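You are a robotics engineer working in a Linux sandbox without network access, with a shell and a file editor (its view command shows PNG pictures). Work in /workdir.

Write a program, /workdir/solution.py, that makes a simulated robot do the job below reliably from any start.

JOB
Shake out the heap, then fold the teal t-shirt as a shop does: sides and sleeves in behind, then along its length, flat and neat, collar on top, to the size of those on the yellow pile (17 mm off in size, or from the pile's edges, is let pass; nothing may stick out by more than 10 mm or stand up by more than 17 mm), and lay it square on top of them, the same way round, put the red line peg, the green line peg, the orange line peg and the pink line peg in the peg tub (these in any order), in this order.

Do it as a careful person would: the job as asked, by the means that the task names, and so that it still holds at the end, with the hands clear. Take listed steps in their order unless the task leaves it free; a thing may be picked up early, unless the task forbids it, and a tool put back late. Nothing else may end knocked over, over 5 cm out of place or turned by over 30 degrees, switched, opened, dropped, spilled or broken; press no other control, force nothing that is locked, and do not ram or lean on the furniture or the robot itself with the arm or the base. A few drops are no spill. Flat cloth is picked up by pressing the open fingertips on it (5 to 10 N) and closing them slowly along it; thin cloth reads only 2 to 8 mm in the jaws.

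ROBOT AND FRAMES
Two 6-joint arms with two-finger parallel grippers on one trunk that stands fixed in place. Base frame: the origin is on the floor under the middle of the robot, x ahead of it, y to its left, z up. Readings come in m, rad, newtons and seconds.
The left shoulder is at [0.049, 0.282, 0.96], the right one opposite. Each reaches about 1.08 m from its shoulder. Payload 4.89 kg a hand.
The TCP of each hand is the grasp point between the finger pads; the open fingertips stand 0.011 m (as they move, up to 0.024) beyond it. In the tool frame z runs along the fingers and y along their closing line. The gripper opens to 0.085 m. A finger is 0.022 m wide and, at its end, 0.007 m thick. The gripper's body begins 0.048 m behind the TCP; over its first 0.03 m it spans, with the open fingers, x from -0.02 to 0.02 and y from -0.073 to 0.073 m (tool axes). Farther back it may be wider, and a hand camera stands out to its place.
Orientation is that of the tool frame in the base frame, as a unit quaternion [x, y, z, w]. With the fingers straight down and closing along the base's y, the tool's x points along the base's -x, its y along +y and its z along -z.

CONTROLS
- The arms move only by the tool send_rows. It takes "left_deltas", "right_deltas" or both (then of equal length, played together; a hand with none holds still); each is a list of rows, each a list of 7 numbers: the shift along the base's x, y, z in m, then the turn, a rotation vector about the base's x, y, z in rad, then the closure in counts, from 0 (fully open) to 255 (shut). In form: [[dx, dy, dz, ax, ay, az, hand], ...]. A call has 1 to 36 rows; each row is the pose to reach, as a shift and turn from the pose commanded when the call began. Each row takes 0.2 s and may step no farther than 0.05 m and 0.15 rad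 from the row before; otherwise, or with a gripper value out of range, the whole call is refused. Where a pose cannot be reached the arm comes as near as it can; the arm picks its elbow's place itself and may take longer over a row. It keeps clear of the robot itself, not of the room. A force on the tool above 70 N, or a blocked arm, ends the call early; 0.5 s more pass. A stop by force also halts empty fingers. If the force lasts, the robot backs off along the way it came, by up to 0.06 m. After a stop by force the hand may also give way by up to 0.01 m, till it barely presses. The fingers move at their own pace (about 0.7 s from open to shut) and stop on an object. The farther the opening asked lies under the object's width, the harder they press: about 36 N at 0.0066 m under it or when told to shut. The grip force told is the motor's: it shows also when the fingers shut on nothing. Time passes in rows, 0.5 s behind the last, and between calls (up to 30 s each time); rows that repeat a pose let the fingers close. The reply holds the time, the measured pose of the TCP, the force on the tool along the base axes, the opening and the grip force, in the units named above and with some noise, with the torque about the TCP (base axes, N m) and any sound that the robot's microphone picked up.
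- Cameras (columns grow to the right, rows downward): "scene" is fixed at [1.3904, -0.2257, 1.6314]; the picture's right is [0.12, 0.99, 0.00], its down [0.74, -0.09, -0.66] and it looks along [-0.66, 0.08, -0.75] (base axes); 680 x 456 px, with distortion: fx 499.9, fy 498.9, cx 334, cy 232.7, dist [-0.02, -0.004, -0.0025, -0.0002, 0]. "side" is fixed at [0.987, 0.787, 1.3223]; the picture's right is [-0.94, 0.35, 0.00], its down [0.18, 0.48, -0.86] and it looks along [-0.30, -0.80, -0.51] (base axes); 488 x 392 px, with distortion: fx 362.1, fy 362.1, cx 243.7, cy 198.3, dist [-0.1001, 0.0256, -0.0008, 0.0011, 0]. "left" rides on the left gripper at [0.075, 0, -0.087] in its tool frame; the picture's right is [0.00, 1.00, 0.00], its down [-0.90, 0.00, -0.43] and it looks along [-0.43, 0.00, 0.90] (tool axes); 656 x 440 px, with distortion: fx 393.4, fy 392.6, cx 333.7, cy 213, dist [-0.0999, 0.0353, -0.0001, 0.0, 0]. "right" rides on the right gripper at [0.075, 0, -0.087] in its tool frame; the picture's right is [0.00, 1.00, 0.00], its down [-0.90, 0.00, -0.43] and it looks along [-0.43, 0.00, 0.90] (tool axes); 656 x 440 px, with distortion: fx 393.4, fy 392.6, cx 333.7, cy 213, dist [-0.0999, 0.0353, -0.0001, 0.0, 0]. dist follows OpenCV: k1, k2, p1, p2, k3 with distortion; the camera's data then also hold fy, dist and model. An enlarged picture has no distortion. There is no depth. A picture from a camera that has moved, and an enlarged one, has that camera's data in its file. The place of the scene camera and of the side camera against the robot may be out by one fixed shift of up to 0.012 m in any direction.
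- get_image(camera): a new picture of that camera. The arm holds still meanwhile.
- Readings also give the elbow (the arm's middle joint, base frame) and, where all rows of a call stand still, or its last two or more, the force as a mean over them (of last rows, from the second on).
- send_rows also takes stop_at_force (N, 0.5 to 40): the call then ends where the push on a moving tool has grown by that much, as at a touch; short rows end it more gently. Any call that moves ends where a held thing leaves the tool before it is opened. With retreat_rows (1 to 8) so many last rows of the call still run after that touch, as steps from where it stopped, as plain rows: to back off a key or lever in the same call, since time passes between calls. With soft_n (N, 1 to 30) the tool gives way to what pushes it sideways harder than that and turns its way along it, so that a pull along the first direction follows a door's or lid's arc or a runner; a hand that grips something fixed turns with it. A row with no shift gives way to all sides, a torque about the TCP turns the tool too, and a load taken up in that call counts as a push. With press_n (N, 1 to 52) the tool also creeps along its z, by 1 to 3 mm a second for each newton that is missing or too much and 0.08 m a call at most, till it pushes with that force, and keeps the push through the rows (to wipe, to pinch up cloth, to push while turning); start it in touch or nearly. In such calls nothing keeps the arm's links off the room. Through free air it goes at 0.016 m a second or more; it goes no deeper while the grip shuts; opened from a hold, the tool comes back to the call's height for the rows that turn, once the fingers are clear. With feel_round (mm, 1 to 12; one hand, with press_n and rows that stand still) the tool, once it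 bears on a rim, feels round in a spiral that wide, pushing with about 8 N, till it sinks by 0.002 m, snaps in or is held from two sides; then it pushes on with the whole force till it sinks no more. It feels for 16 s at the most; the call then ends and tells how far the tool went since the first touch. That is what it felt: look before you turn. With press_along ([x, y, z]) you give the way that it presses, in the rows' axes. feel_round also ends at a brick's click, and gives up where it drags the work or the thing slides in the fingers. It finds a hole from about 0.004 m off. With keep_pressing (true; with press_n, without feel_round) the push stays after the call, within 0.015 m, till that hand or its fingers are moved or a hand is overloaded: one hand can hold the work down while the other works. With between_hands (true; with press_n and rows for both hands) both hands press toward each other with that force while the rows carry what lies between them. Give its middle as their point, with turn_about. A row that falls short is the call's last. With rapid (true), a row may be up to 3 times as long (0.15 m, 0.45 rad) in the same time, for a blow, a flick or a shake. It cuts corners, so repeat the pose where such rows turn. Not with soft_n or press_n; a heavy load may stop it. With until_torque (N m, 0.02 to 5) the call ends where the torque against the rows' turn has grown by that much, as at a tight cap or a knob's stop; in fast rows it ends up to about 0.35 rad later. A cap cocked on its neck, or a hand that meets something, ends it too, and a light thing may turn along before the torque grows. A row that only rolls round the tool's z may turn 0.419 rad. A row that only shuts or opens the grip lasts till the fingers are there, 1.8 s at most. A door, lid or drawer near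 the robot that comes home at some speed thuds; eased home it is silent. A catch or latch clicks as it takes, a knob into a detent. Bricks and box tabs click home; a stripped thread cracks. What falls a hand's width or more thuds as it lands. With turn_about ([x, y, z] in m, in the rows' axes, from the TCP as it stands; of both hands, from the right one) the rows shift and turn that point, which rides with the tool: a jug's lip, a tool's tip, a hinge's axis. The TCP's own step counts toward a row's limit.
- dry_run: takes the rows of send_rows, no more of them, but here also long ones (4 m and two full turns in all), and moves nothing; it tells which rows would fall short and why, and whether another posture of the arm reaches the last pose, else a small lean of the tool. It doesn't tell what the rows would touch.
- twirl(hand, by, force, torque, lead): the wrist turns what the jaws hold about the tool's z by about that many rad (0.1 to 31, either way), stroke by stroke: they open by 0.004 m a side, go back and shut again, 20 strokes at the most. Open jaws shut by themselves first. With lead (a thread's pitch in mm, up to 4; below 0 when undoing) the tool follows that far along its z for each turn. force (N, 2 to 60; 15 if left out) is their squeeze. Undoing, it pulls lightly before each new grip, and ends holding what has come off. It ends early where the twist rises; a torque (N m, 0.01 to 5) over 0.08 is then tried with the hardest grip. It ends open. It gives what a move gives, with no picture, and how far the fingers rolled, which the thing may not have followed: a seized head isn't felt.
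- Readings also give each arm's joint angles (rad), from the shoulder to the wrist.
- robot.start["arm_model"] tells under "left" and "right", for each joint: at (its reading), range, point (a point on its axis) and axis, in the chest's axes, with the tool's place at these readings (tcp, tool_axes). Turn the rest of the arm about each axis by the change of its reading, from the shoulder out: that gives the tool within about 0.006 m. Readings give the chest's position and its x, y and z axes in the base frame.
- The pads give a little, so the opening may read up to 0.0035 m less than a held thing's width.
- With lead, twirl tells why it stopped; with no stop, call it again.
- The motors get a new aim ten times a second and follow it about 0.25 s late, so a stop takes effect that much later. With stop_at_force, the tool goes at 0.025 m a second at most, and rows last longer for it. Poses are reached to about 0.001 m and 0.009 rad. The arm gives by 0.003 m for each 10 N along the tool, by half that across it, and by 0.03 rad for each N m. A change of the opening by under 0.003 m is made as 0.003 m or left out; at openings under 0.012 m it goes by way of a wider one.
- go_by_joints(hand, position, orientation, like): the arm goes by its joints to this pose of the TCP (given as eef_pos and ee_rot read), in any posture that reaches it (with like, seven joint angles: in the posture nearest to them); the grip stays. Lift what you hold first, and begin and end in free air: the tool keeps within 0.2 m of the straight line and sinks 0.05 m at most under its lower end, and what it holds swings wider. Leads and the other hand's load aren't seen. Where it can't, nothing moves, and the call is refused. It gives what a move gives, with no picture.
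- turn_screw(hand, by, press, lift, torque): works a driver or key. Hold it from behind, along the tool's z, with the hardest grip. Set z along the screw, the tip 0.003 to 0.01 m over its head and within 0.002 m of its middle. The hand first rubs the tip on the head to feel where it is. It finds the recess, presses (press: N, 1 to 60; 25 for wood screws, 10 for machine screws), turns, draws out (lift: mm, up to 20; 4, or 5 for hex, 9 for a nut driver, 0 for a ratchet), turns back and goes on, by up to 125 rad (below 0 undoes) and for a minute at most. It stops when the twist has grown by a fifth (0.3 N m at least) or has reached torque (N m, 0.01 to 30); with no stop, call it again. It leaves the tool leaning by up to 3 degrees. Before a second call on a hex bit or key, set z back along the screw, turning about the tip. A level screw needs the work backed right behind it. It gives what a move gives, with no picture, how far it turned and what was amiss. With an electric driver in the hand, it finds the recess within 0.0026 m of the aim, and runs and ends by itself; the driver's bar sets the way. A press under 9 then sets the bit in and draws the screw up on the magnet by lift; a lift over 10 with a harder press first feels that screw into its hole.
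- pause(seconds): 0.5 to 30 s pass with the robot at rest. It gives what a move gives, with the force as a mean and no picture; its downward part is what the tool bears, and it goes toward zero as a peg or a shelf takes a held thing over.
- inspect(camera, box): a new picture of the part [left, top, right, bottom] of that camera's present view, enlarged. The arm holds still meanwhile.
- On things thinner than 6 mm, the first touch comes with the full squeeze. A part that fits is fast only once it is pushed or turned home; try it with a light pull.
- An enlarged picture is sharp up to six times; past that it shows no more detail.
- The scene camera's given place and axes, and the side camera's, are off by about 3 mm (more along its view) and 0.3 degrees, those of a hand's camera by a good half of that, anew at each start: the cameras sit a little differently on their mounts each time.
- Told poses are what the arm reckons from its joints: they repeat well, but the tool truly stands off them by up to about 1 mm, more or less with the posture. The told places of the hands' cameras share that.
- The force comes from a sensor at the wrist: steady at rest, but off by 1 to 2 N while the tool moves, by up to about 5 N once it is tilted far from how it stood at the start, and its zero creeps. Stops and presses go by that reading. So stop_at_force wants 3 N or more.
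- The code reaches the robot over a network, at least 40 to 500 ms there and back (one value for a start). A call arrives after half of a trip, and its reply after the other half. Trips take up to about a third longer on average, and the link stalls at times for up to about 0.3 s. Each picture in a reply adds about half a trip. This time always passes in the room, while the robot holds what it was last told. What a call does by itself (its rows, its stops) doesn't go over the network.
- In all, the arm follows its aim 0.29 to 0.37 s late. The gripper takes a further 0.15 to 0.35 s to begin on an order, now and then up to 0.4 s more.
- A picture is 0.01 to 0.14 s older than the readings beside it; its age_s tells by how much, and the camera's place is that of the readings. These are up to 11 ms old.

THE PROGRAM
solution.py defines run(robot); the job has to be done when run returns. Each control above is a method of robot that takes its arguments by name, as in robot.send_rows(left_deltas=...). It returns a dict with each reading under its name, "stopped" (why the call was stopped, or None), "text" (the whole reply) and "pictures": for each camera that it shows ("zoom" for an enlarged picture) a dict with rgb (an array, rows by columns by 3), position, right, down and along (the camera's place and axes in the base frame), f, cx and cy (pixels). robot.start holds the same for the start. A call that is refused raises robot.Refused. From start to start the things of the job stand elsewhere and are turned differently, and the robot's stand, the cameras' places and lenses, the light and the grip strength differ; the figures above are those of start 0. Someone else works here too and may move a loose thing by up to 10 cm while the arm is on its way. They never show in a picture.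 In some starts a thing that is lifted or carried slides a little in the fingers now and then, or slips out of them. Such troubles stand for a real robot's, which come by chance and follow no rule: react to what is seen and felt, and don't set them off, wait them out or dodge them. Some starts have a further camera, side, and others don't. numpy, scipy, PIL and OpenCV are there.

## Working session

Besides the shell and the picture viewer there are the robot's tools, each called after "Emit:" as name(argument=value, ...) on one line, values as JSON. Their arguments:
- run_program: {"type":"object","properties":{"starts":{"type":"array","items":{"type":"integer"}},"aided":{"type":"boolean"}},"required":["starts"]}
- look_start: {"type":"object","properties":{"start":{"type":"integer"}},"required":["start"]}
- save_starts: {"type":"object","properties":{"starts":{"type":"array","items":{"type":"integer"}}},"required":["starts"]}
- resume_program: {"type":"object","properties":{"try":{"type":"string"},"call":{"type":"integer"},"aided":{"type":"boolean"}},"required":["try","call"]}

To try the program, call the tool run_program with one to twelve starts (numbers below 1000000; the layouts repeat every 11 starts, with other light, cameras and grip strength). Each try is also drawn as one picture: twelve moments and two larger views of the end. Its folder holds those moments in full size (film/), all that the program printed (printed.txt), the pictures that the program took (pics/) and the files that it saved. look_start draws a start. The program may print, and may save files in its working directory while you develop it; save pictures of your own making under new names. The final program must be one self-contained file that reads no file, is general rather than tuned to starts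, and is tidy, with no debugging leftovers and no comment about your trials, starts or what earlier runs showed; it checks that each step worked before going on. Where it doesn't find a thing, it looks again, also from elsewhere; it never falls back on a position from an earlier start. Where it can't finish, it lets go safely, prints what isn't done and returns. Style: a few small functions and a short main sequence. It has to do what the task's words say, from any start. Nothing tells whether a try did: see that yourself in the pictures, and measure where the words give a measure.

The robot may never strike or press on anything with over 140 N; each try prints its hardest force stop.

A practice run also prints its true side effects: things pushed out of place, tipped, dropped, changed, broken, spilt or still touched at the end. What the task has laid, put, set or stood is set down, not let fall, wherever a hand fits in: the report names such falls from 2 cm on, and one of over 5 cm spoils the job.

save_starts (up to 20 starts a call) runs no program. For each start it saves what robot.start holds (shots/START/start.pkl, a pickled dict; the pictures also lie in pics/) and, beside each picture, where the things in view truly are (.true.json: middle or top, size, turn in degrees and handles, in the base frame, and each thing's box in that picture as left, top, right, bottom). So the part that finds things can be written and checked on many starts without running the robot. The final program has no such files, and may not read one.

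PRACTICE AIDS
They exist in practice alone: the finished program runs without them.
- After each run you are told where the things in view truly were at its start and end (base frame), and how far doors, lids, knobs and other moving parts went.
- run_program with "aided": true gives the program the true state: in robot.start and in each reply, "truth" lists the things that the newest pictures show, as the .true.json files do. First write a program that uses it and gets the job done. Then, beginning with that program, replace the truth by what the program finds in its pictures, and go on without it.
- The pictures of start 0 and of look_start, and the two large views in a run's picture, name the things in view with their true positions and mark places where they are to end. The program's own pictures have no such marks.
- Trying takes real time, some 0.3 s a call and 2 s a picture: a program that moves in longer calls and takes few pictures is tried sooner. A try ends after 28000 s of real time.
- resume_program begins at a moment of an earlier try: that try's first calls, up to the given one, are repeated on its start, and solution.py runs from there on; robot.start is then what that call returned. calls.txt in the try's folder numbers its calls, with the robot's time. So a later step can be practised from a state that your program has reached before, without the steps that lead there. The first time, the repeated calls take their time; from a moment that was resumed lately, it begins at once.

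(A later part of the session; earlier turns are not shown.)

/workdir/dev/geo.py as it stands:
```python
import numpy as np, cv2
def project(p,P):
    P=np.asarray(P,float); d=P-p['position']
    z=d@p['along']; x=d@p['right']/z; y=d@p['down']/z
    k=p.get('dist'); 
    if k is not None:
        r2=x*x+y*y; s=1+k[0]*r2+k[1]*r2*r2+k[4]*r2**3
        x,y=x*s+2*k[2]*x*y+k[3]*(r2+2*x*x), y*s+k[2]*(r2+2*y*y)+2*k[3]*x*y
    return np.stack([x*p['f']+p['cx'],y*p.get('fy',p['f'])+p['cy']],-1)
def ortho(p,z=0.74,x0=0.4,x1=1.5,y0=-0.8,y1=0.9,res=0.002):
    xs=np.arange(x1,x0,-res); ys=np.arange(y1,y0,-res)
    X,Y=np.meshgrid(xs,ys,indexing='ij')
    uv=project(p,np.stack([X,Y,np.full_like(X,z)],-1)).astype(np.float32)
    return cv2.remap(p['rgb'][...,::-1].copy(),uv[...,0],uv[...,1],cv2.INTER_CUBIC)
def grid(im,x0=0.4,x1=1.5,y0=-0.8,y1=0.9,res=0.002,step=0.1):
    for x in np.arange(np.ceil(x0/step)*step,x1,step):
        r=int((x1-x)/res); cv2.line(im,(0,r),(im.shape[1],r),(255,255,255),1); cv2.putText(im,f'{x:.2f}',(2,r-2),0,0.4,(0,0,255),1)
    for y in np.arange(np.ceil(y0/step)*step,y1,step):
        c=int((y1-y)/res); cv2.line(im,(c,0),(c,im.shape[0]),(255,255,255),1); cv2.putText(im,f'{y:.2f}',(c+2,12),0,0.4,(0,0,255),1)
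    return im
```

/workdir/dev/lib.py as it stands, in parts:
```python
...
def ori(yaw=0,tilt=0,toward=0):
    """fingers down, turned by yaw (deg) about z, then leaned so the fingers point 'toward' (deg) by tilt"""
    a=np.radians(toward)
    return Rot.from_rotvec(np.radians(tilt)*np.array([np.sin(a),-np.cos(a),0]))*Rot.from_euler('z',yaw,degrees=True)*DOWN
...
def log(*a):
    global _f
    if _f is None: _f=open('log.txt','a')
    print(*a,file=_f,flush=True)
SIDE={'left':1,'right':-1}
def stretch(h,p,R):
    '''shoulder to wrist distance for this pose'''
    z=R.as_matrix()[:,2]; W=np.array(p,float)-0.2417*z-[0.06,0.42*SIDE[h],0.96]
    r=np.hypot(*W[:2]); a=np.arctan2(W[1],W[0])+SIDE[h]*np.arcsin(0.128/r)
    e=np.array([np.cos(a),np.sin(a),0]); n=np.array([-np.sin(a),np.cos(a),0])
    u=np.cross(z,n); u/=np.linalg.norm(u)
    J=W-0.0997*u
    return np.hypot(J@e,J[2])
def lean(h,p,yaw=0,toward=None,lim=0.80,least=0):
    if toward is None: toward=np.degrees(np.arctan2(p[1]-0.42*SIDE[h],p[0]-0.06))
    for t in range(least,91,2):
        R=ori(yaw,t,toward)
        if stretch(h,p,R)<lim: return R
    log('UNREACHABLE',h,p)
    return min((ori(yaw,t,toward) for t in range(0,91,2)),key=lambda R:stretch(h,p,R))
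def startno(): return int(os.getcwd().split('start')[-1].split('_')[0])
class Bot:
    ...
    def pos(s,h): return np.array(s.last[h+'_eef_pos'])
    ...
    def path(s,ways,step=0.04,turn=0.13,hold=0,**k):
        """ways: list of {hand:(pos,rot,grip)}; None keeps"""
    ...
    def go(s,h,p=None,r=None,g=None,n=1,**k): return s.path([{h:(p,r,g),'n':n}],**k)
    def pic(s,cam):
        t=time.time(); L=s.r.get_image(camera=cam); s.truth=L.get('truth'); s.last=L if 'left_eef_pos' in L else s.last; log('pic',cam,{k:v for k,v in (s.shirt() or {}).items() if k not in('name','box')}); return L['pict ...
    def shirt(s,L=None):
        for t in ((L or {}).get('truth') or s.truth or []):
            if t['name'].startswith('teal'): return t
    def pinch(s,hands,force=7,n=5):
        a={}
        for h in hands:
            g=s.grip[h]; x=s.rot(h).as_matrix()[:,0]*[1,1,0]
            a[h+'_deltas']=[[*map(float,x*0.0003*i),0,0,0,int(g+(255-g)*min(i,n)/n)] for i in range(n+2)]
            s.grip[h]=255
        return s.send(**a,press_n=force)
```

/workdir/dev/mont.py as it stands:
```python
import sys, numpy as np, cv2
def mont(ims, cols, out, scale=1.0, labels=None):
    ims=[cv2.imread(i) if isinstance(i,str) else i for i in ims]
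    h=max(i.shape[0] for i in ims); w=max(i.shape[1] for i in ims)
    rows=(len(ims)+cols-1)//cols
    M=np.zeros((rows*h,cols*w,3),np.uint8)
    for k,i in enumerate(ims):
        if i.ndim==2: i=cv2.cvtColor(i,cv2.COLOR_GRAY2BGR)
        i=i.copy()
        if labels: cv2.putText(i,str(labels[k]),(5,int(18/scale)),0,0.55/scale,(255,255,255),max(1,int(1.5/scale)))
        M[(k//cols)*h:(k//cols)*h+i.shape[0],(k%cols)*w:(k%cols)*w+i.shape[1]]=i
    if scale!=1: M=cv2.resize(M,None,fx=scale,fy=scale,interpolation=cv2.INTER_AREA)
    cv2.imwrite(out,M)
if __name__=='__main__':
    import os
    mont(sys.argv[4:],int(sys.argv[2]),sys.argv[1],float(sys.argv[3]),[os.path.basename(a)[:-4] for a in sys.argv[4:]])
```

Emit:
run_program(starts=[7,18,29,40], aided=true)

```text
start 7: the program ran to its end; ended at 36 s after 20 calls; force stops 0; side effects: none; picture: runs/004_start7/film.png
truly, at the start (base frame, m): teal t-shirt middle [1.012, -0.407, 0.772], its own corners (two of the hem, then the upper outer ends) [[1.028, -0.485, 0.741], [1.01, -0.415, 0.741], [1.103, -0.344, 0.741], [0.944, -0.473, 0.741]], the middle of its top edge [1.023, -0.321, 0.745], 21% lying open; red line peg middle [0.814, 0.381, 0.756], turned -156.0 degrees; tub top [0.93, 0.379, 0.752], turned -91.0 degrees; green line peg middle [0.763, 0.222, 0.748], turned -127.0 degrees; orange line peg middle [0.643, 0.384, 0.748], turned -91.0 degrees; pink line peg middle [0.753, 0.342, 0.756], turned -16.0 degrees; folded yellow t-shirt middle [0.72, -0.38, 0.771], turned -84.0 degrees; folded yellow t-shirt middle [0.726, -0.384, 0.75], turned -86.0 degrees; cream laundry board middle [0.855, 0.38, 0.744], turned -91.0 degrees
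truly, at the end (base frame, m): teal t-shirt middle [0.98, -0.424, 0.771], its own corners (two of the hem, then the upper outer ends) [[1.009, -0.459, 0.742], [0.978, -0.44, 0.742], [0.989, -0.359, 0.741], [0.952, -0.486, 0.741]], the middle of its top edge [0.944, -0.379, 0.742], 18% lying open; red line peg middle [0.814, 0.381, 0.756], turned -156.0 degrees; tub top [0.925, 0.397, 0.752], turned -91.0 degrees; green line peg middle [0.763, 0.222, 0.748], turned -127.0 degrees; orange line peg middle [0.643, 0.384, 0.748], turned -91.0 degrees; pink line peg middle [0.753, 0.342, 0.756], turned -16.0 degrees; folded yellow t-shirt middle [0.72, -0.38, 0.771], turned -84.0 degrees; folded yellow t-shirt middle [0.726, -0.384, 0.75], turned -86.0 degrees

start 18: the program ran to its end; ended at 38 s after 16 calls; force stops 0; side effects: none; picture: runs/004_start18/film.png
truly, at the start (base frame, m): teal t-shirt middle [1.012, -0.407, 0.772], its own corners (two of the hem, then the upper outer ends) [[1.028, -0.485, 0.741], [1.01, -0.415, 0.741], [1.103, -0.344, 0.741], [0.944, -0.473, 0.741]], the middle of its top edge [1.023, -0.321, 0.745], 21% lying open; red line peg middle [0.814, 0.381, 0.756], turned -156.0 degrees; tub top [0.93, 0.379, 0.752], turned -91.0 degrees; green line peg middle [0.763, 0.222, 0.748], turned -127.0 degrees; orange line peg middle [0.643, 0.384, 0.748], turned -91.0 degrees; pink line peg middle [0.753, 0.342, 0.756], turned -16.0 degrees; folded yellow t-shirt middle [0.72, -0.38, 0.771], turned -84.0 degrees; folded yellow t-shirt middle [0.726, -0.384, 0.75], turned -86.0 degrees
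truly, at the end (base frame, m): teal t-shirt middle [0.837, 0.079, 0.747], its own corners (two of the hem, then the upper outer ends) [[0.917, 0.229, 0.742], [0.795, 0.211, 0.757], [0.622, 0.141, 0.751], [0.985, -0.123, 0.749]], the middle of its top edge [0.742, -0.07, 0.75], 72% lying open; red line peg middle [0.814, 0.381, 0.756], turned -156.0 degrees; tub top [0.93, 0.379, 0.752], turned -91.0 degrees; green line peg middle [0.771, 0.226, 0.748], turned -117.0 degrees; orange line peg middle [0.643, 0.384, 0.748], turned -91.0 degrees; pink line peg middle [0.753, 0.342, 0.756], turned -16.0 degrees; folded yellow t-shirt middle [0.72, -0.38, 0.771], turned -84.0 degrees; folded yellow t-shirt middle [0.726, -0.384, 0.75], turned -86.0 degrees

start 29: the program ran to its end; ended at 44 s after 16 calls; force stops 0; side effects: none; picture: runs/004_start29/film.png
truly, at the start (base frame, m): teal t-shirt middle [1.012, -0.407, 0.772], its own corners (two of the hem, then the upper outer ends) [[1.028, -0.485, 0.741], [1.01, -0.415, 0.741], [1.103, -0.344, 0.741], [0.944, -0.473, 0.741]], the middle of its top edge [1.023, -0.321, 0.745], 21% lying open; red line peg middle [0.814, 0.381, 0.756], turned -156.0 degrees; tub top [0.93, 0.379, 0.752], turned -91.0 degrees; green line peg middle [0.763, 0.222, 0.748], turned -127.0 degrees; orange line peg middle [0.643, 0.384, 0.748], turned -91.0 degrees; pink line peg middle [0.753, 0.342, 0.756], turned -16.0 degrees; cream laundry board middle [0.855, 0.38, 0.744], turned -91.0 degrees; peg tub middle [0.93, 0.379, 0.77], turned -91.0 degrees; folded yellow t-shirt middle [0.72, -0.38, 0.771], turned -84.0 degrees
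truly, at the end (base frame, m): teal t-shirt middle [0.95, 0.096, 0.753], its own corners (two of the hem, then the upper outer ends) [[0.829, 0.1, 0.744], [0.975, 0.236, 0.742], [0.978, 0.245, 0.748], [0.972, -0.105, 0.752]], the middle of its top edge [0.863, 0.068, 0.749], 36% lying open; red line peg middle [0.814, 0.381, 0.756], turned -156.0 degrees; tub top [0.93, 0.379, 0.752], turned -91.0 degrees; green line peg middle [0.939, 0.199, 0.748], turned -111.0 degrees; orange line peg middle [0.643, 0.384, 0.748], turned -91.0 degrees; pink line peg middle [0.753, 0.342, 0.756], turned -16.0 degrees; folded yellow t-shirt middle [0.72, -0.38, 0.771], turned -84.0 degrees; folded yellow t-shirt middle [0.726, -0.384, 0.75], turned -86.0 degrees

start 40: the program ran to its end; ended at 45 s after 17 calls; force stops 0; side effects: none; picture: runs/004_start40/film.png
truly, at the start (base frame, m): teal t-shirt middle [1.012, -0.407, 0.772], its own corners (two of the hem, then the upper outer ends) [[1.028, -0.485, 0.741], [1.01, -0.415, 0.741], [1.103, -0.344, 0.741], [0.944, -0.473, 0.741]], the middle of its top edge [1.023, -0.321, 0.745], 21% lying open; red line peg middle [0.814, 0.381, 0.756], turned -156.0 degrees; tub top [0.93, 0.379, 0.752], turned -91.0 degrees; green line peg middle [0.763, 0.222, 0.748], turned -127.0 degrees; orange line peg middle [0.643, 0.384, 0.748], turned -91.0 degrees; pink line peg middle [0.753, 0.342, 0.756], turned -16.0 degrees; folded yellow t-shirt middle [0.72, -0.38, 0.771], turned -84.0 degrees; folded yellow t-shirt middle [0.726, -0.384, 0.75], turned -86.0 degrees; cream laundry board middle [0.855, 0.38, 0.744], turned -91.0 degrees
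truly, at the end (base frame, m): teal t-shirt middle [0.893, 0.048, 0.745], its own corners (two of the hem, then the upper outer ends) [[0.855, 0.089, 0.742], [0.973, 0.263, 0.741], [0.669, 0.14, 0.748], [0.98, -0.143, 0.749]], the middle of its top edge [0.772, -0.089, 0.742], 73% lying open; red line peg middle [0.814, 0.381, 0.756], turned -156.0 degrees; tub top [0.93, 0.381, 0.752], turned -91.0 degrees; green line peg middle [0.763, 0.222, 0.748], turned -127.0 degrees; orange line peg middle [0.643, 0.384, 0.748], turned -91.0 degrees; pink line peg middle [0.753, 0.342, 0.756], turned -16.0 degrees; folded yellow t-shirt middle [0.72, -0.38, 0.771], turned -84.0 degrees; folded yellow t-shirt middle [0.726, -0.384, 0.75], turned -86.0 degrees
```

```bash
cd /workdir; cat > dev/pp.sh <<'E'
#!/bin/bash
# usage: pp.sh cols scale rundirs... : montage of the program's own pictures
c=$1; s=$2; shift; shift
python3 /workdir/dev/mont.py /workdir/v/a.png $c $s $(for d in "$@"; do ls /workdir/runs/$d/pics/*.png | grep -v '/000_'; done)
E
chmod +x dev/pp.sh; dev/pp.sh 4 0.65 004_start18 004_start40 004_start29; cut -c1-330 runs/004_start40/log.txt; head -5 runs/004_start7/log.txt
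```

```text
[t=3.8 dt=3.8 real=9.5] L [0.55 0.4  1.05] w=0.0853 F=[0.2, 0.2, -0.4] R [ 0.948 -0.47   0.772] w=0.0415 F=[-0.3, -0.3, 0.7] stop=None
[t=12.7 dt=8.9 real=76.0] L [0.55 0.4  1.05] w=0.0853 F=[0.4, 0.1, -0.1] R [ 0.948 -0.468  0.769] w=0.0073 F=[1.1, -0.2, 8.1] stop=None
[t=20.8 dt=8.1 real=52.0] L [0.55 0.4  1.05] w=0.0853 F=[-0.5, -0.1, -0.4] R [ 0.779 -0.2    0.846] w=0.0060 F=[-0.1, 0.4, -0.9] stop=None
pic scene {'centre': [0.784, -0.028, 0.766], 'corners': [[0.717, 0.128, 0.749], [0.713, -0.212, 0.773], [0.823, -0.223, 0.805], [0.859, 0.163, 0.749]], 'top_z': 0.834, 'own_corners': [[0.776, 0.0, 0.741], [0.846, 0.153, 0.742], [0.781, 0.125, 0.741], [0.776, -0.203, 0.813]], 'lies_open': 0.43, 'neck': [0.688, -0.053, 0.742]}
[t=24.6 dt=3.8 real=23.7] L [0.843 0.143 0.771] w=0.0415 F=[-0.3, -0.6, 0.4] R [ 0.779 -0.2    0.846] w=0.0060 F=[-0.5, -0.1, -1.0] stop=None
[t=28.5 dt=3.9 real=25.9] L [0.842 0.143 0.768] w=0.0040 F=[0.7, -2.5, 6.8] R [ 0.779 -0.2    0.846] w=0.0060 F=[-0.4, 0.6, -1.0] stop=None
[t=31.5 dt=3.0 real=20.9] L [0.679 0.241 1.196] w=0.0040 F=[-0.4, -0.7, -1.2] R [ 0.68  -0.099  1.2  ] w=0.0060 F=[-0.9, 1.4, -1.2] stop=None
[t=32.8 dt=1.3 real=7.8] L [0.681 0.249 1.2  ] w=0.0040 F=[0.3, -0.8, -0.8] R [ 0.68 -0.11  1.2 ] w=0.0060 F=[-1.2, 1.3, -1.3] stop=None
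[t=34.0 dt=1.2 real=9.2] L [0.68 0.26 1.2 ] w=0.0040 F=[0.5, -2.7, -0.6] R [ 0.68 -0.12  1.2 ] w=0.0065 F=[-1.5, 2.2, -1.8] stop=None
pic scene {'centre': [0.681, 0.05, 1.094], 'corners': [[0.712, 0.264, 1.173], [0.646, 0.273, 1.145], [0.642, -0.158, 1.111], [0.741, -0.128, 1.171]], 'top_z': 1.202, 'own_corners': [[0.733, 0.094, 1.018], [0.687, 0.26, 1.175], [0.659, 0.147, 0.891], [0.689, -0.123, 1.168]], 'lies_open': 0.26, 'neck': [0.67, -0.081, 0.984]}
pic side {'centre': [0.681, 0.05, 1.094], 'corners': [[0.712, 0.264, 1.173], [0.646, 0.273, 1.146], [0.642, -0.158, 1.111], [0.741, -0.128, 1.171]], 'top_z': 1.202, 'own_corners': [[0.733, 0.094, 1.018], [0.687, 0.26, 1.175], [0.658, 0.147, 0.891], [0.689, -0.123, 1.168]], 'lies_open': 0.26, 'neck': [0.67, -0.081, 0.984]}
pic left {'centre': [0.681, 0.05, 1.094], 'corners': [[0.712, 0.264, 1.173], [0.646, 0.273, 1.146], [0.642, -0.158, 1.111], [0.741, -0.128, 1.171]], 'top_z': 1.202, 'own_corners': [[0.732, 0.094, 1.018], [0.687, 0.26, 1.175], [0.657, 0.147, 0.891], [0.689, -0.123, 1.168]], 'lies_open': 0.27, 'neck': [0.67, -0.081, 0.984]}
[t=40.2 dt=6.2 real=43.9] L [0.96  0.26  0.769] w=0.0040 F=[-1.5, -1.8, 7.8] R [ 0.96 -0.12  0.77] w=0.0060 F=[-4.1, 2.8, 5.7] stop=None
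pic scene {'centre': [0.893, 0.048, 0.746], 'corners': [[0.996, 0.263, 0.747], [0.669, 0.151, 0.748], [0.797, -0.131, 0.75], [1.025, -0.127, 0.755]], 'top_z': 0.775, 'own_corners': [[0.855, 0.089, 0.742], [0.972, 0.262, 0.741], [0.669, 0.14, 0.748], [0.974, -0.127, 0.743]], 'lies_open': 0.72, 'neck': [0.772, -0.089, 0.742]}
[t=44.4 dt=4.2 real=11.1] L [0.58  0.12  1.146] w=0.0853 F=[0.0, -0.3, -0.4] R [ 0.549 -0.45   1.045] w=0.0853 F=[-1.1, 0.4, 0.1] stop=None
pic scene {'centre': [0.893, 0.048, 0.745], 'corners': [[0.998, 0.27, 0.753], [0.669, 0.151, 0.748], [0.797, -0.131, 0.75], [1.006, -0.158, 0.747]], 'top_z': 0.765, 'own_corners': [[0.855, 0.089, 0.742], [0.973, 0.263, 0.741], [0.669, 0.14, 0.748], [0.98, -0.143, 0.749]], 'lies_open': 0.73, 'neck': [0.772, -0.089, 0.742]}
pic left {'centre': [0.893, 0.048, 0.745], 'corners': [[0.998, 0.27, 0.753], [0.669, 0.151, 0.748], [0.797, -0.131, 0.75], [1.006, -0.158, 0.747]], 'top_z': 0.765, 'own_corners': [[0.855, 0.089, 0.742], [0.973, 0.263, 0.741], [0.669, 0.14, 0.748], [0.98, -0.143, 0.749]], 'lies_open': 0.73, 'neck': [0.772, -0.089, 0.742]}
[t=3.1 dt=3.1 real=5.1] L [0.55 0.4  1.05] w=0.0851 F=[1.0, 0.2, -0.7] R [ 0.992 -0.407  0.8  ] w=0.0851 F=[0.1, -0.5, -0.1] stop=None
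[t=5.5 dt=2.4 real=14.1] L [0.55 0.4  1.05] w=0.0851 F=[1.0, 0.1, -0.8] R [ 0.992 -0.407  0.81 ] w=0.0265 F=[-0.9, -0.2, -0.3] stop=None
[t=7.2 dt=1.7 real=17.3] L [0.55 0.4  1.05] w=0.0851 F=[0.5, -0.1, -0.5] R [ 0.963 -0.407  1.04 ] w=0.0071 F=[-0.1, -0.2, -1.0] stop=None
pic scene {'centre': [0.979, -0.42, 0.952], 'corners': [[0.981, -0.352, 0.903], [0.888, -0.411, 0.872], [0.987, -0.512, 0.969], [1.072, -0.436, 0.917]], 'top_z': 1.063, 'own_corners': [[0.997, -0.467, 0.865], [0.972, -0.428, 0.918], [1.032, -0.387, 0.849], [0.95, -0.467, 0.833]], 'lies_open': 0.13, 'neck': [0.975, -0.383, 0.863]}
UNREACHABLE left [np.float64(1.0235110309104591), np.float64(-0.39228558452745), 0.77]
```

View /workdir/v/a.png

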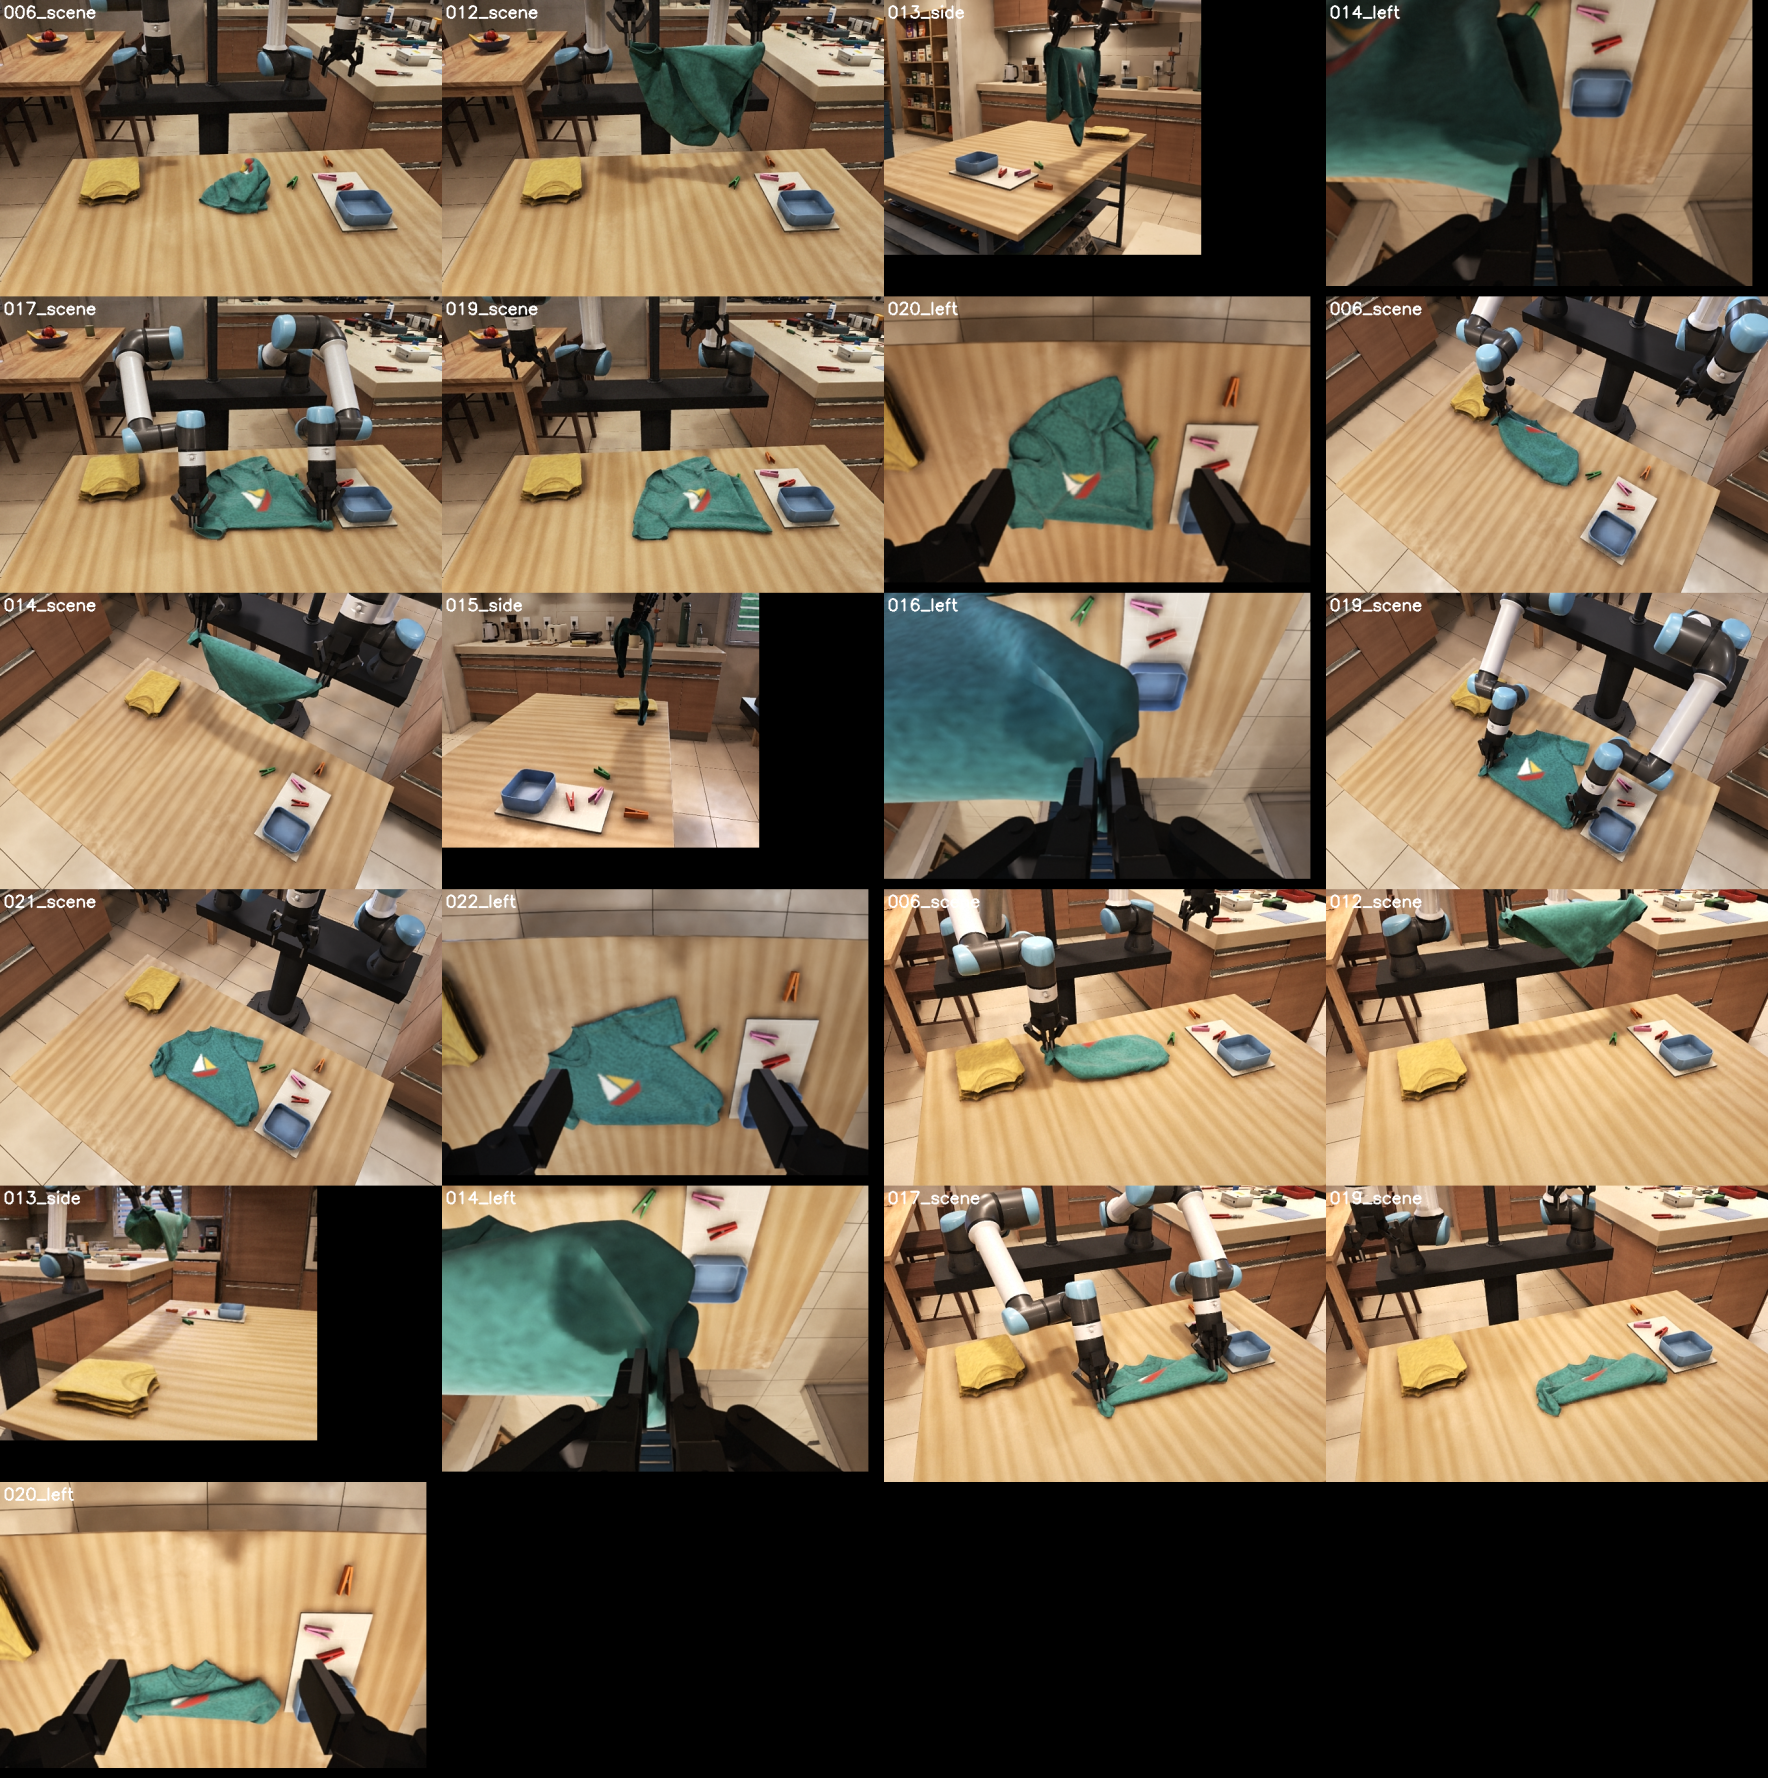

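```bash
cd /workdir; ls -la --time-style=full-iso runs/004_start40 | cut -c30-; cat >> dev/geo.py <<'E'
import json
def load(path):
    p=json.load(open(path[:-4]+'.json'))
    for k in('position','right','down','along','dist'):
        if k in p: p[k]=np.array(p[k])
    p['rgb']=cv2.imread(path)[...,::-1].copy(); return p
def top(path,z=0.745,box=(0.5,1.1,-0.3,0.4),res=0.001,g=True,step=0.05):
    p=load(path) if isinstance(path,str) else path
    im=ortho(p,z,*box,res)
    if g:
        im=cv2.addWeighted(im,0.75,grid(im.copy(),*box,res,step),0.25,0)
        x0,x1,y0,y1=box
        for x in np.arange(np.ceil(x0/step)*step,x1,step): cv2.putText(im,f'{x:.2f}',(2,int((x1-x)/res)-2),0,0.4,(0,0,255),1)
        for y in np.arange(np.ceil(y0/step)*step,y1,step): cv2.putText(im,f'{y:.2f}',(int((y1-y)/res)+2,12),0,0.4,(0,0,255),1)
    return im
E
python3 - <<'E'
import sys; sys.path.insert(0,'dev')
from geo import *; from mont import *
mont([top('runs/004_start40/pics/022_left.png'),top('runs/004_start40/pics/021_scene.png')],2,'v/a.png')
E
cat runs/004_start40/calls.txt | tail -3
```

```text
4096 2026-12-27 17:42:54.893865823 +0000 .
4096 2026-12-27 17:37:36.949854202 +0000 ..
 330 1970-01-01 00:00:00.000000000 +0000 calls.txt
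4096 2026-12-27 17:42:54.877865822 +0000 film
3078 1970-01-01 00:00:00.000000000 +0000 film.png
3655 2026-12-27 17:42:34.577865080 +0000 log.txt
4096 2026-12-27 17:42:34.568908536 +0000 pics
   0 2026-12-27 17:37:34.080820796 +0000 printed.txt
3094 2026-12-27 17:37:33.576788266 +0000 solution.py
15 44.4 s send_rows
16 44.6 s get_image
17 44.9 s get_image
```

View /workdir/v/a.png

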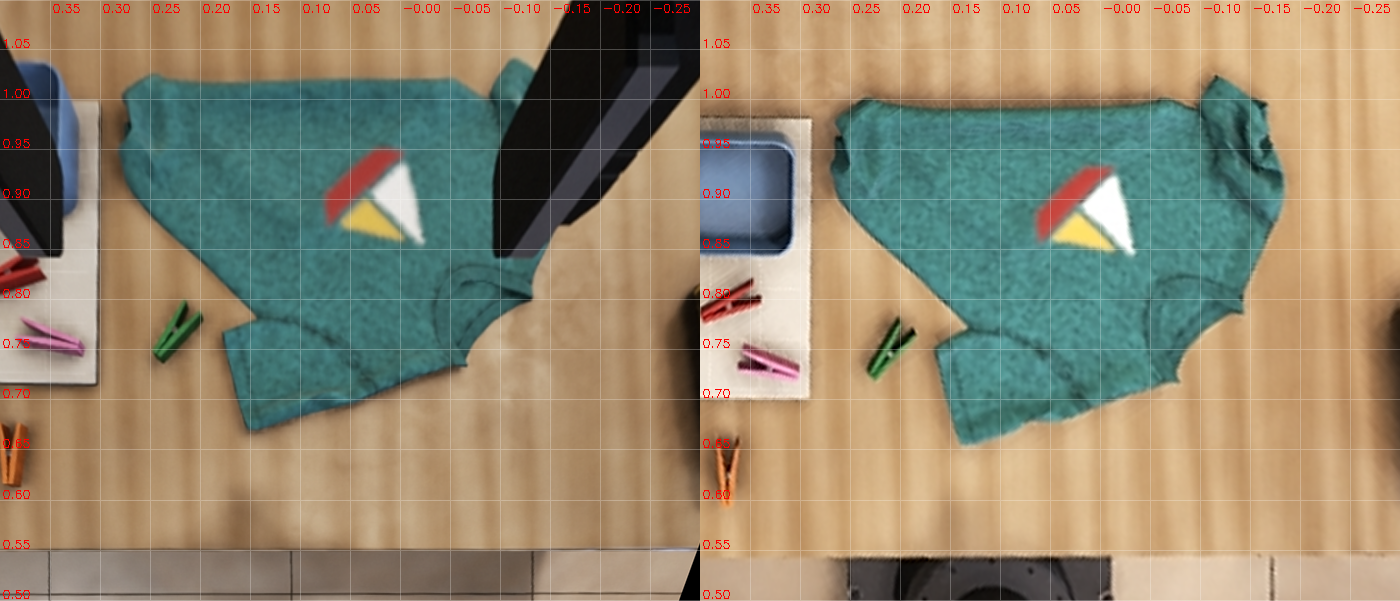

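```bash
cd /workdir
cat > dev/ops.py <<'E'
from lib import *
def az(d): return np.degrees(np.arctan2(d[1],d[0]))
def wrap(a,m=180): return (a+m/2)%m-m/2
def unit(d): d=np.array(d,float); return d/np.linalg.norm(d)
def dirv(a): return np.array([np.cos(np.radians(a)),np.sin(np.radians(a))])
T=0.74
def counts(w): return int(255*(1-w/0.085))
def look(b):
    b.pic('scene'); return b.shirt()
def level(h,p,yaw):
    """lean only about the closing line if that reaches"""
    out=az([p[0]-0.06,p[1]-0.42*SIDE[h]])
    tw=yaw if abs(wrap(yaw-out,360))<90 else yaw+180
    for t in range(0,42,2):
        if stretch(h,p,ori(yaw,t,tw))<0.805: return ori(yaw,t,tw)
    return lean(h,p,yaw)
def tipz(R,w):
    M=R.as_matrix(); ext=0.024-0.013*(w/0.085)**2.3
    return ext*-M[2,2]+abs(M[2,1])*(w/2+0.004)+abs(M[2,0])*0.011
def tcp(R,xy,w,z): return np.array([*(np.array(xy)-R.as_matrix()[:2,2]*0.022),z+tipz(R,w)])
def grab(b,spots,w=0.04,force=7,z=T+0.002,via=None,high=0.1):
    P={}
    for h,(xy,yaw) in spots.items():
        R=level(h,[*xy,0.765],yaw); P[h]=(tcp(R,xy,w,z),R)
    b.path((via or [])+[{h:(p+[0,0,high],R,counts(w)) for h,(p,R) in P.items()},{h:(p+[0,0,0.012],) for h,(p,R) in P.items()},{h:(p,) for h,(p,R) in P.items()}],step=0.05)
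    b.pinch(list(spots),force)
def park(b,yc,up=0.1):
    b.path([{h:(b.pos(h)+[-0.03,0,up*(b.pos(h)[2]<0.9)],) for h in SIDE},{'left':([0.62,yc+0.14,1.22],ori(),255),'right':([0.62,yc-0.14,1.22],ori(),255)}],step=0.05,turn=0.149)
    b.pic('left'); return b.shirt()
def release(b,hands,w=0.03,shift=None):
    b.path([{**{h:(b.pos(h)+[0,0,0.004]+(shift[h] if shift else 0),None,counts(w)) for h in hands},'n':2}],hold=0)
def frame(S):
    """origin at collar middle, a toward hem, l lateral"""
    K=np.array(S['own_corners'])[:,:2]; n=np.array(S['neck'])[:2]
    a=unit((K[0]+K[1])/2-n); return n-0.008*a,a,np.array([a[1],-a[0]])
def diagonal(b,yc):
    S=b.shirt(); c=np.array(S['centre']); K=np.array(S['own_corners'])
    k=K[3]; d=unit((c-k)[:2]); p=k[:2]+d*0.005
    R=lean('right',[*p,0.77],az(d)-90)
    b.path([{'right':([*p,0.92],R,130),'left':([0.55,0.4,1.05],ori())},{'right':([*p,0.78],)},{'right':([*p,0.767],)}],step=0.05)
    b.pinch(['right'])
    b.path([{'right':([p[0]-0.05,p[1],1.0],)},{'right':([0.78,-0.15,1.22],ori(0,35,20))},{'right':([0.78,yc+0.1,1.22],),'step':0.04},{'right':([0.78,yc+0.1,1.2],),'n':3},{'right':([0.78,yc+0.05,1.1],ori(0,20,20))},{'right':([0.78,yc-0.25,0.85],ori())}],step=0.05)
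    S=look(b); K=np.array(S['own_corners'])[:,:2]; c=np.array(S['centre'])[:2]
    l=K[1]; pl=l+0.005*unit(c-l)
    grab(b,{'left':(pl,wrap(az(c-l)-90))})
    def both(x,z,w,t=10,**k): return {'left':([x,yc+w/2,z],ori(0,t)),'right':([x,yc-w/2,z],ori(0,t)),**k}
    b.path([both(0.75,1.0,0.3),both(0.68,1.12,0.36,20)],step=0.05)
    for w in (0.38,0.40,0.42,0.44,0.46):
        L=b.path([both(0.68,1.12,w,20)],hold=0)
        if L['right_contact_force'][1]-L['left_contact_force'][1]>3.5: break
    b.path([both(0.56,1.08,w,10),both(0.58,0.95,w,0),both(0.7,0.85,w,0),both(0.88,0.8,w,10),both(0.90,0.772,w,10)],step=0.05)
    release(b,SIDE)
    return park(b,yc)
def pair(x,y,z,w,yaw=90,least=0):
    o={}
    for h,s in SIDE.items():
        p=[x,y+s*w/2,z]; o[h]=(p,lean(h,p,-s*yaw,toward=0,lim=0.79,least=least))
    return o
def shoulders(b,yc,lat,w=0.04):
    S=b.shirt(); K=np.array(S['own_corners'])[:,:2]; n=np.array(S['neck'])[:2]
    a=dirv(az(K[2]-n)-np.degrees(np.arctan2(0.245,0.103))); l=np.array([-a[1],a[0]]); o=n-0.008*a
    al=0.008+(lat-0.046)*0.55
    pl,pr=o+a*al+l*lat,o+a*al-l*lat
    grab(b,{'left':(pl,az(a)-90),'right':(pr,az(a)+90)},w)
    W=2*lat+0.004; m=(pl+pr)/2+a*0.06
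    b.path([{h:([*(m+l*s*W/2),1.0],lean(h,[*(m+l*s*W/2),1.0],az(a)-90*s,lim=0.79)) for h,s in SIDE.items()},pair(0.7,yc,1.18,W),pair(0.55,yc,1.18,W),pair(0.53,yc,0.95,W),pair(0.65,yc,0.85,W),pair(0.94,yc,0.80,W),pair(0.96,yc,0.775,W)],step=0.05)
    release(b,SIDE,shift={h:np.array([0.005,0,0.004]) for h in SIDE})
    return park(b,yc)
def hemlay(b,yc,w=0.04):
    S=b.shirt(); K=np.array(S['own_corners'])[:,:2]; o,a,l=frame(S)
    A,B=(K[0],K[1]) if K[0][1]>K[1][1] else (K[1],K[0])
    l=unit(A-B)
    grab(b,{'left':(A-0.015*l-0.005*a,az(l)-180),'right':(B+0.015*l-0.005*a,az(l))},w)
    W=0.282
    b.path([pair(0.7,yc,1.0,W),pair(0.85,yc,1.19,W,least=30),pair(0.93,yc,1.17,W),pair(0.9,yc,1.08,W),pair(0.72,yc,0.88,W),pair(0.62,yc,0.80,W),pair(0.585,yc,0.772,W)],step=0.05)
    release(b,SIDE,shift={h:np.array([-0.005,0,0.004]) for h in SIDE})
    return park(b,yc)
def fold(b,spots,line,n,w=0.035,rise=0.8,short=0.0,z=T+0.002,drop=0.012,roll=0):
    """spots {hand:(xy,yaw)}; fold line through 'line' with inward normal n"""
    grab(b,spots,w,z=z)
    ways=[]; N=8
    for i in range(1,N+1):
        t=np.pi*i/N; d={}
        for h,(xy,yaw) in spots.items():
            r=(line-xy)@n; q=xy+n*(r-short/2)*(1-np.cos(t)); zz=0.765+rise*r*np.sin(t)+drop*i/N
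            R=level(h,[*q,zz],yaw) if not roll else ori(yaw,roll*i/N,az(n)+180)
            d[h]=([*(q-R.as_matrix()[:2,2]*0.022),zz],R)
        ways.append(d)
    b.path(ways,step=0.04)
    release(b,list(spots),w=0.025,shift={h:np.array([*(n*0.008),0.002]) for h in spots})
def side(b,yc,s,F,**k):
    o,a,l=F; l=l*np.sign(l[1])*s
    outer,inner=('left','right') if s>0 else ('right','left')
    yaw=wrap(az(l)-90)
    fold(b,{outer:(o+a*0.15+l*0.212,yaw),inner:(o+a*(F.L-0.02)+l*0.15,yaw)},o+l*0.09,-l,**k)
    b.pic('scene')
    return park(b,yc)
class Fr(tuple): pass
def hemfold(b,yc,F,**k):
    o,a,l=F; l=l*np.sign(l[1])
    fold(b,{'left':(o+a*(F.L-0.005)+l*0.075,az(l)-180),'right':(o+a*(F.L-0.005)-l*0.075,az(l))},o+a*0.222,-a,**k)
    return park(b,yc)
E
cat > solution.py <<'E'
import sys,os
sys.path.insert(0,'/workdir/dev')
from ops import *
def run(robot):
    v=startno()//11
    b=Bot(robot); b.truth=robot.start['truth']; yc=0.0
    if v==0:
        for g in (0,80,130,170,255):
            b.path([{'left':([0.7,0.1,0.80],ori(),g)},{'left':([0.7,0.1,0.77],)}],step=0.05)
            b.path([{'left':([0.7,0.1,0.745],)}],step=0.005,stop_at_force=4); log(b.last['left_eef_pos'])
        b.go('left',[0.6,0.3,1.0])
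    diagonal(b,yc)
    S=shoulders(b,yc,[0.11,0.13,0.16,0.11,0.13,0.16][v])
    if v<3: S=hemlay(b,yc)
    F=Fr(frame(S)); K=np.array(S['own_corners'])[:,:2]; F.L=((K[0]+K[1])/2-F[0])@F[1]; log(F,F.L)
    k=dict(roll=[0,30,0,0,30,0][v],rise=[0.8,0.8,0.5,0.8,0.8,0.5][v])
    side(b,yc,1,F,**k); side(b,yc,-1,F,**k); hemfold(b,yc,F)
    b.pic('scene'); b.pic('side')
E
```

```text
(no output)
```

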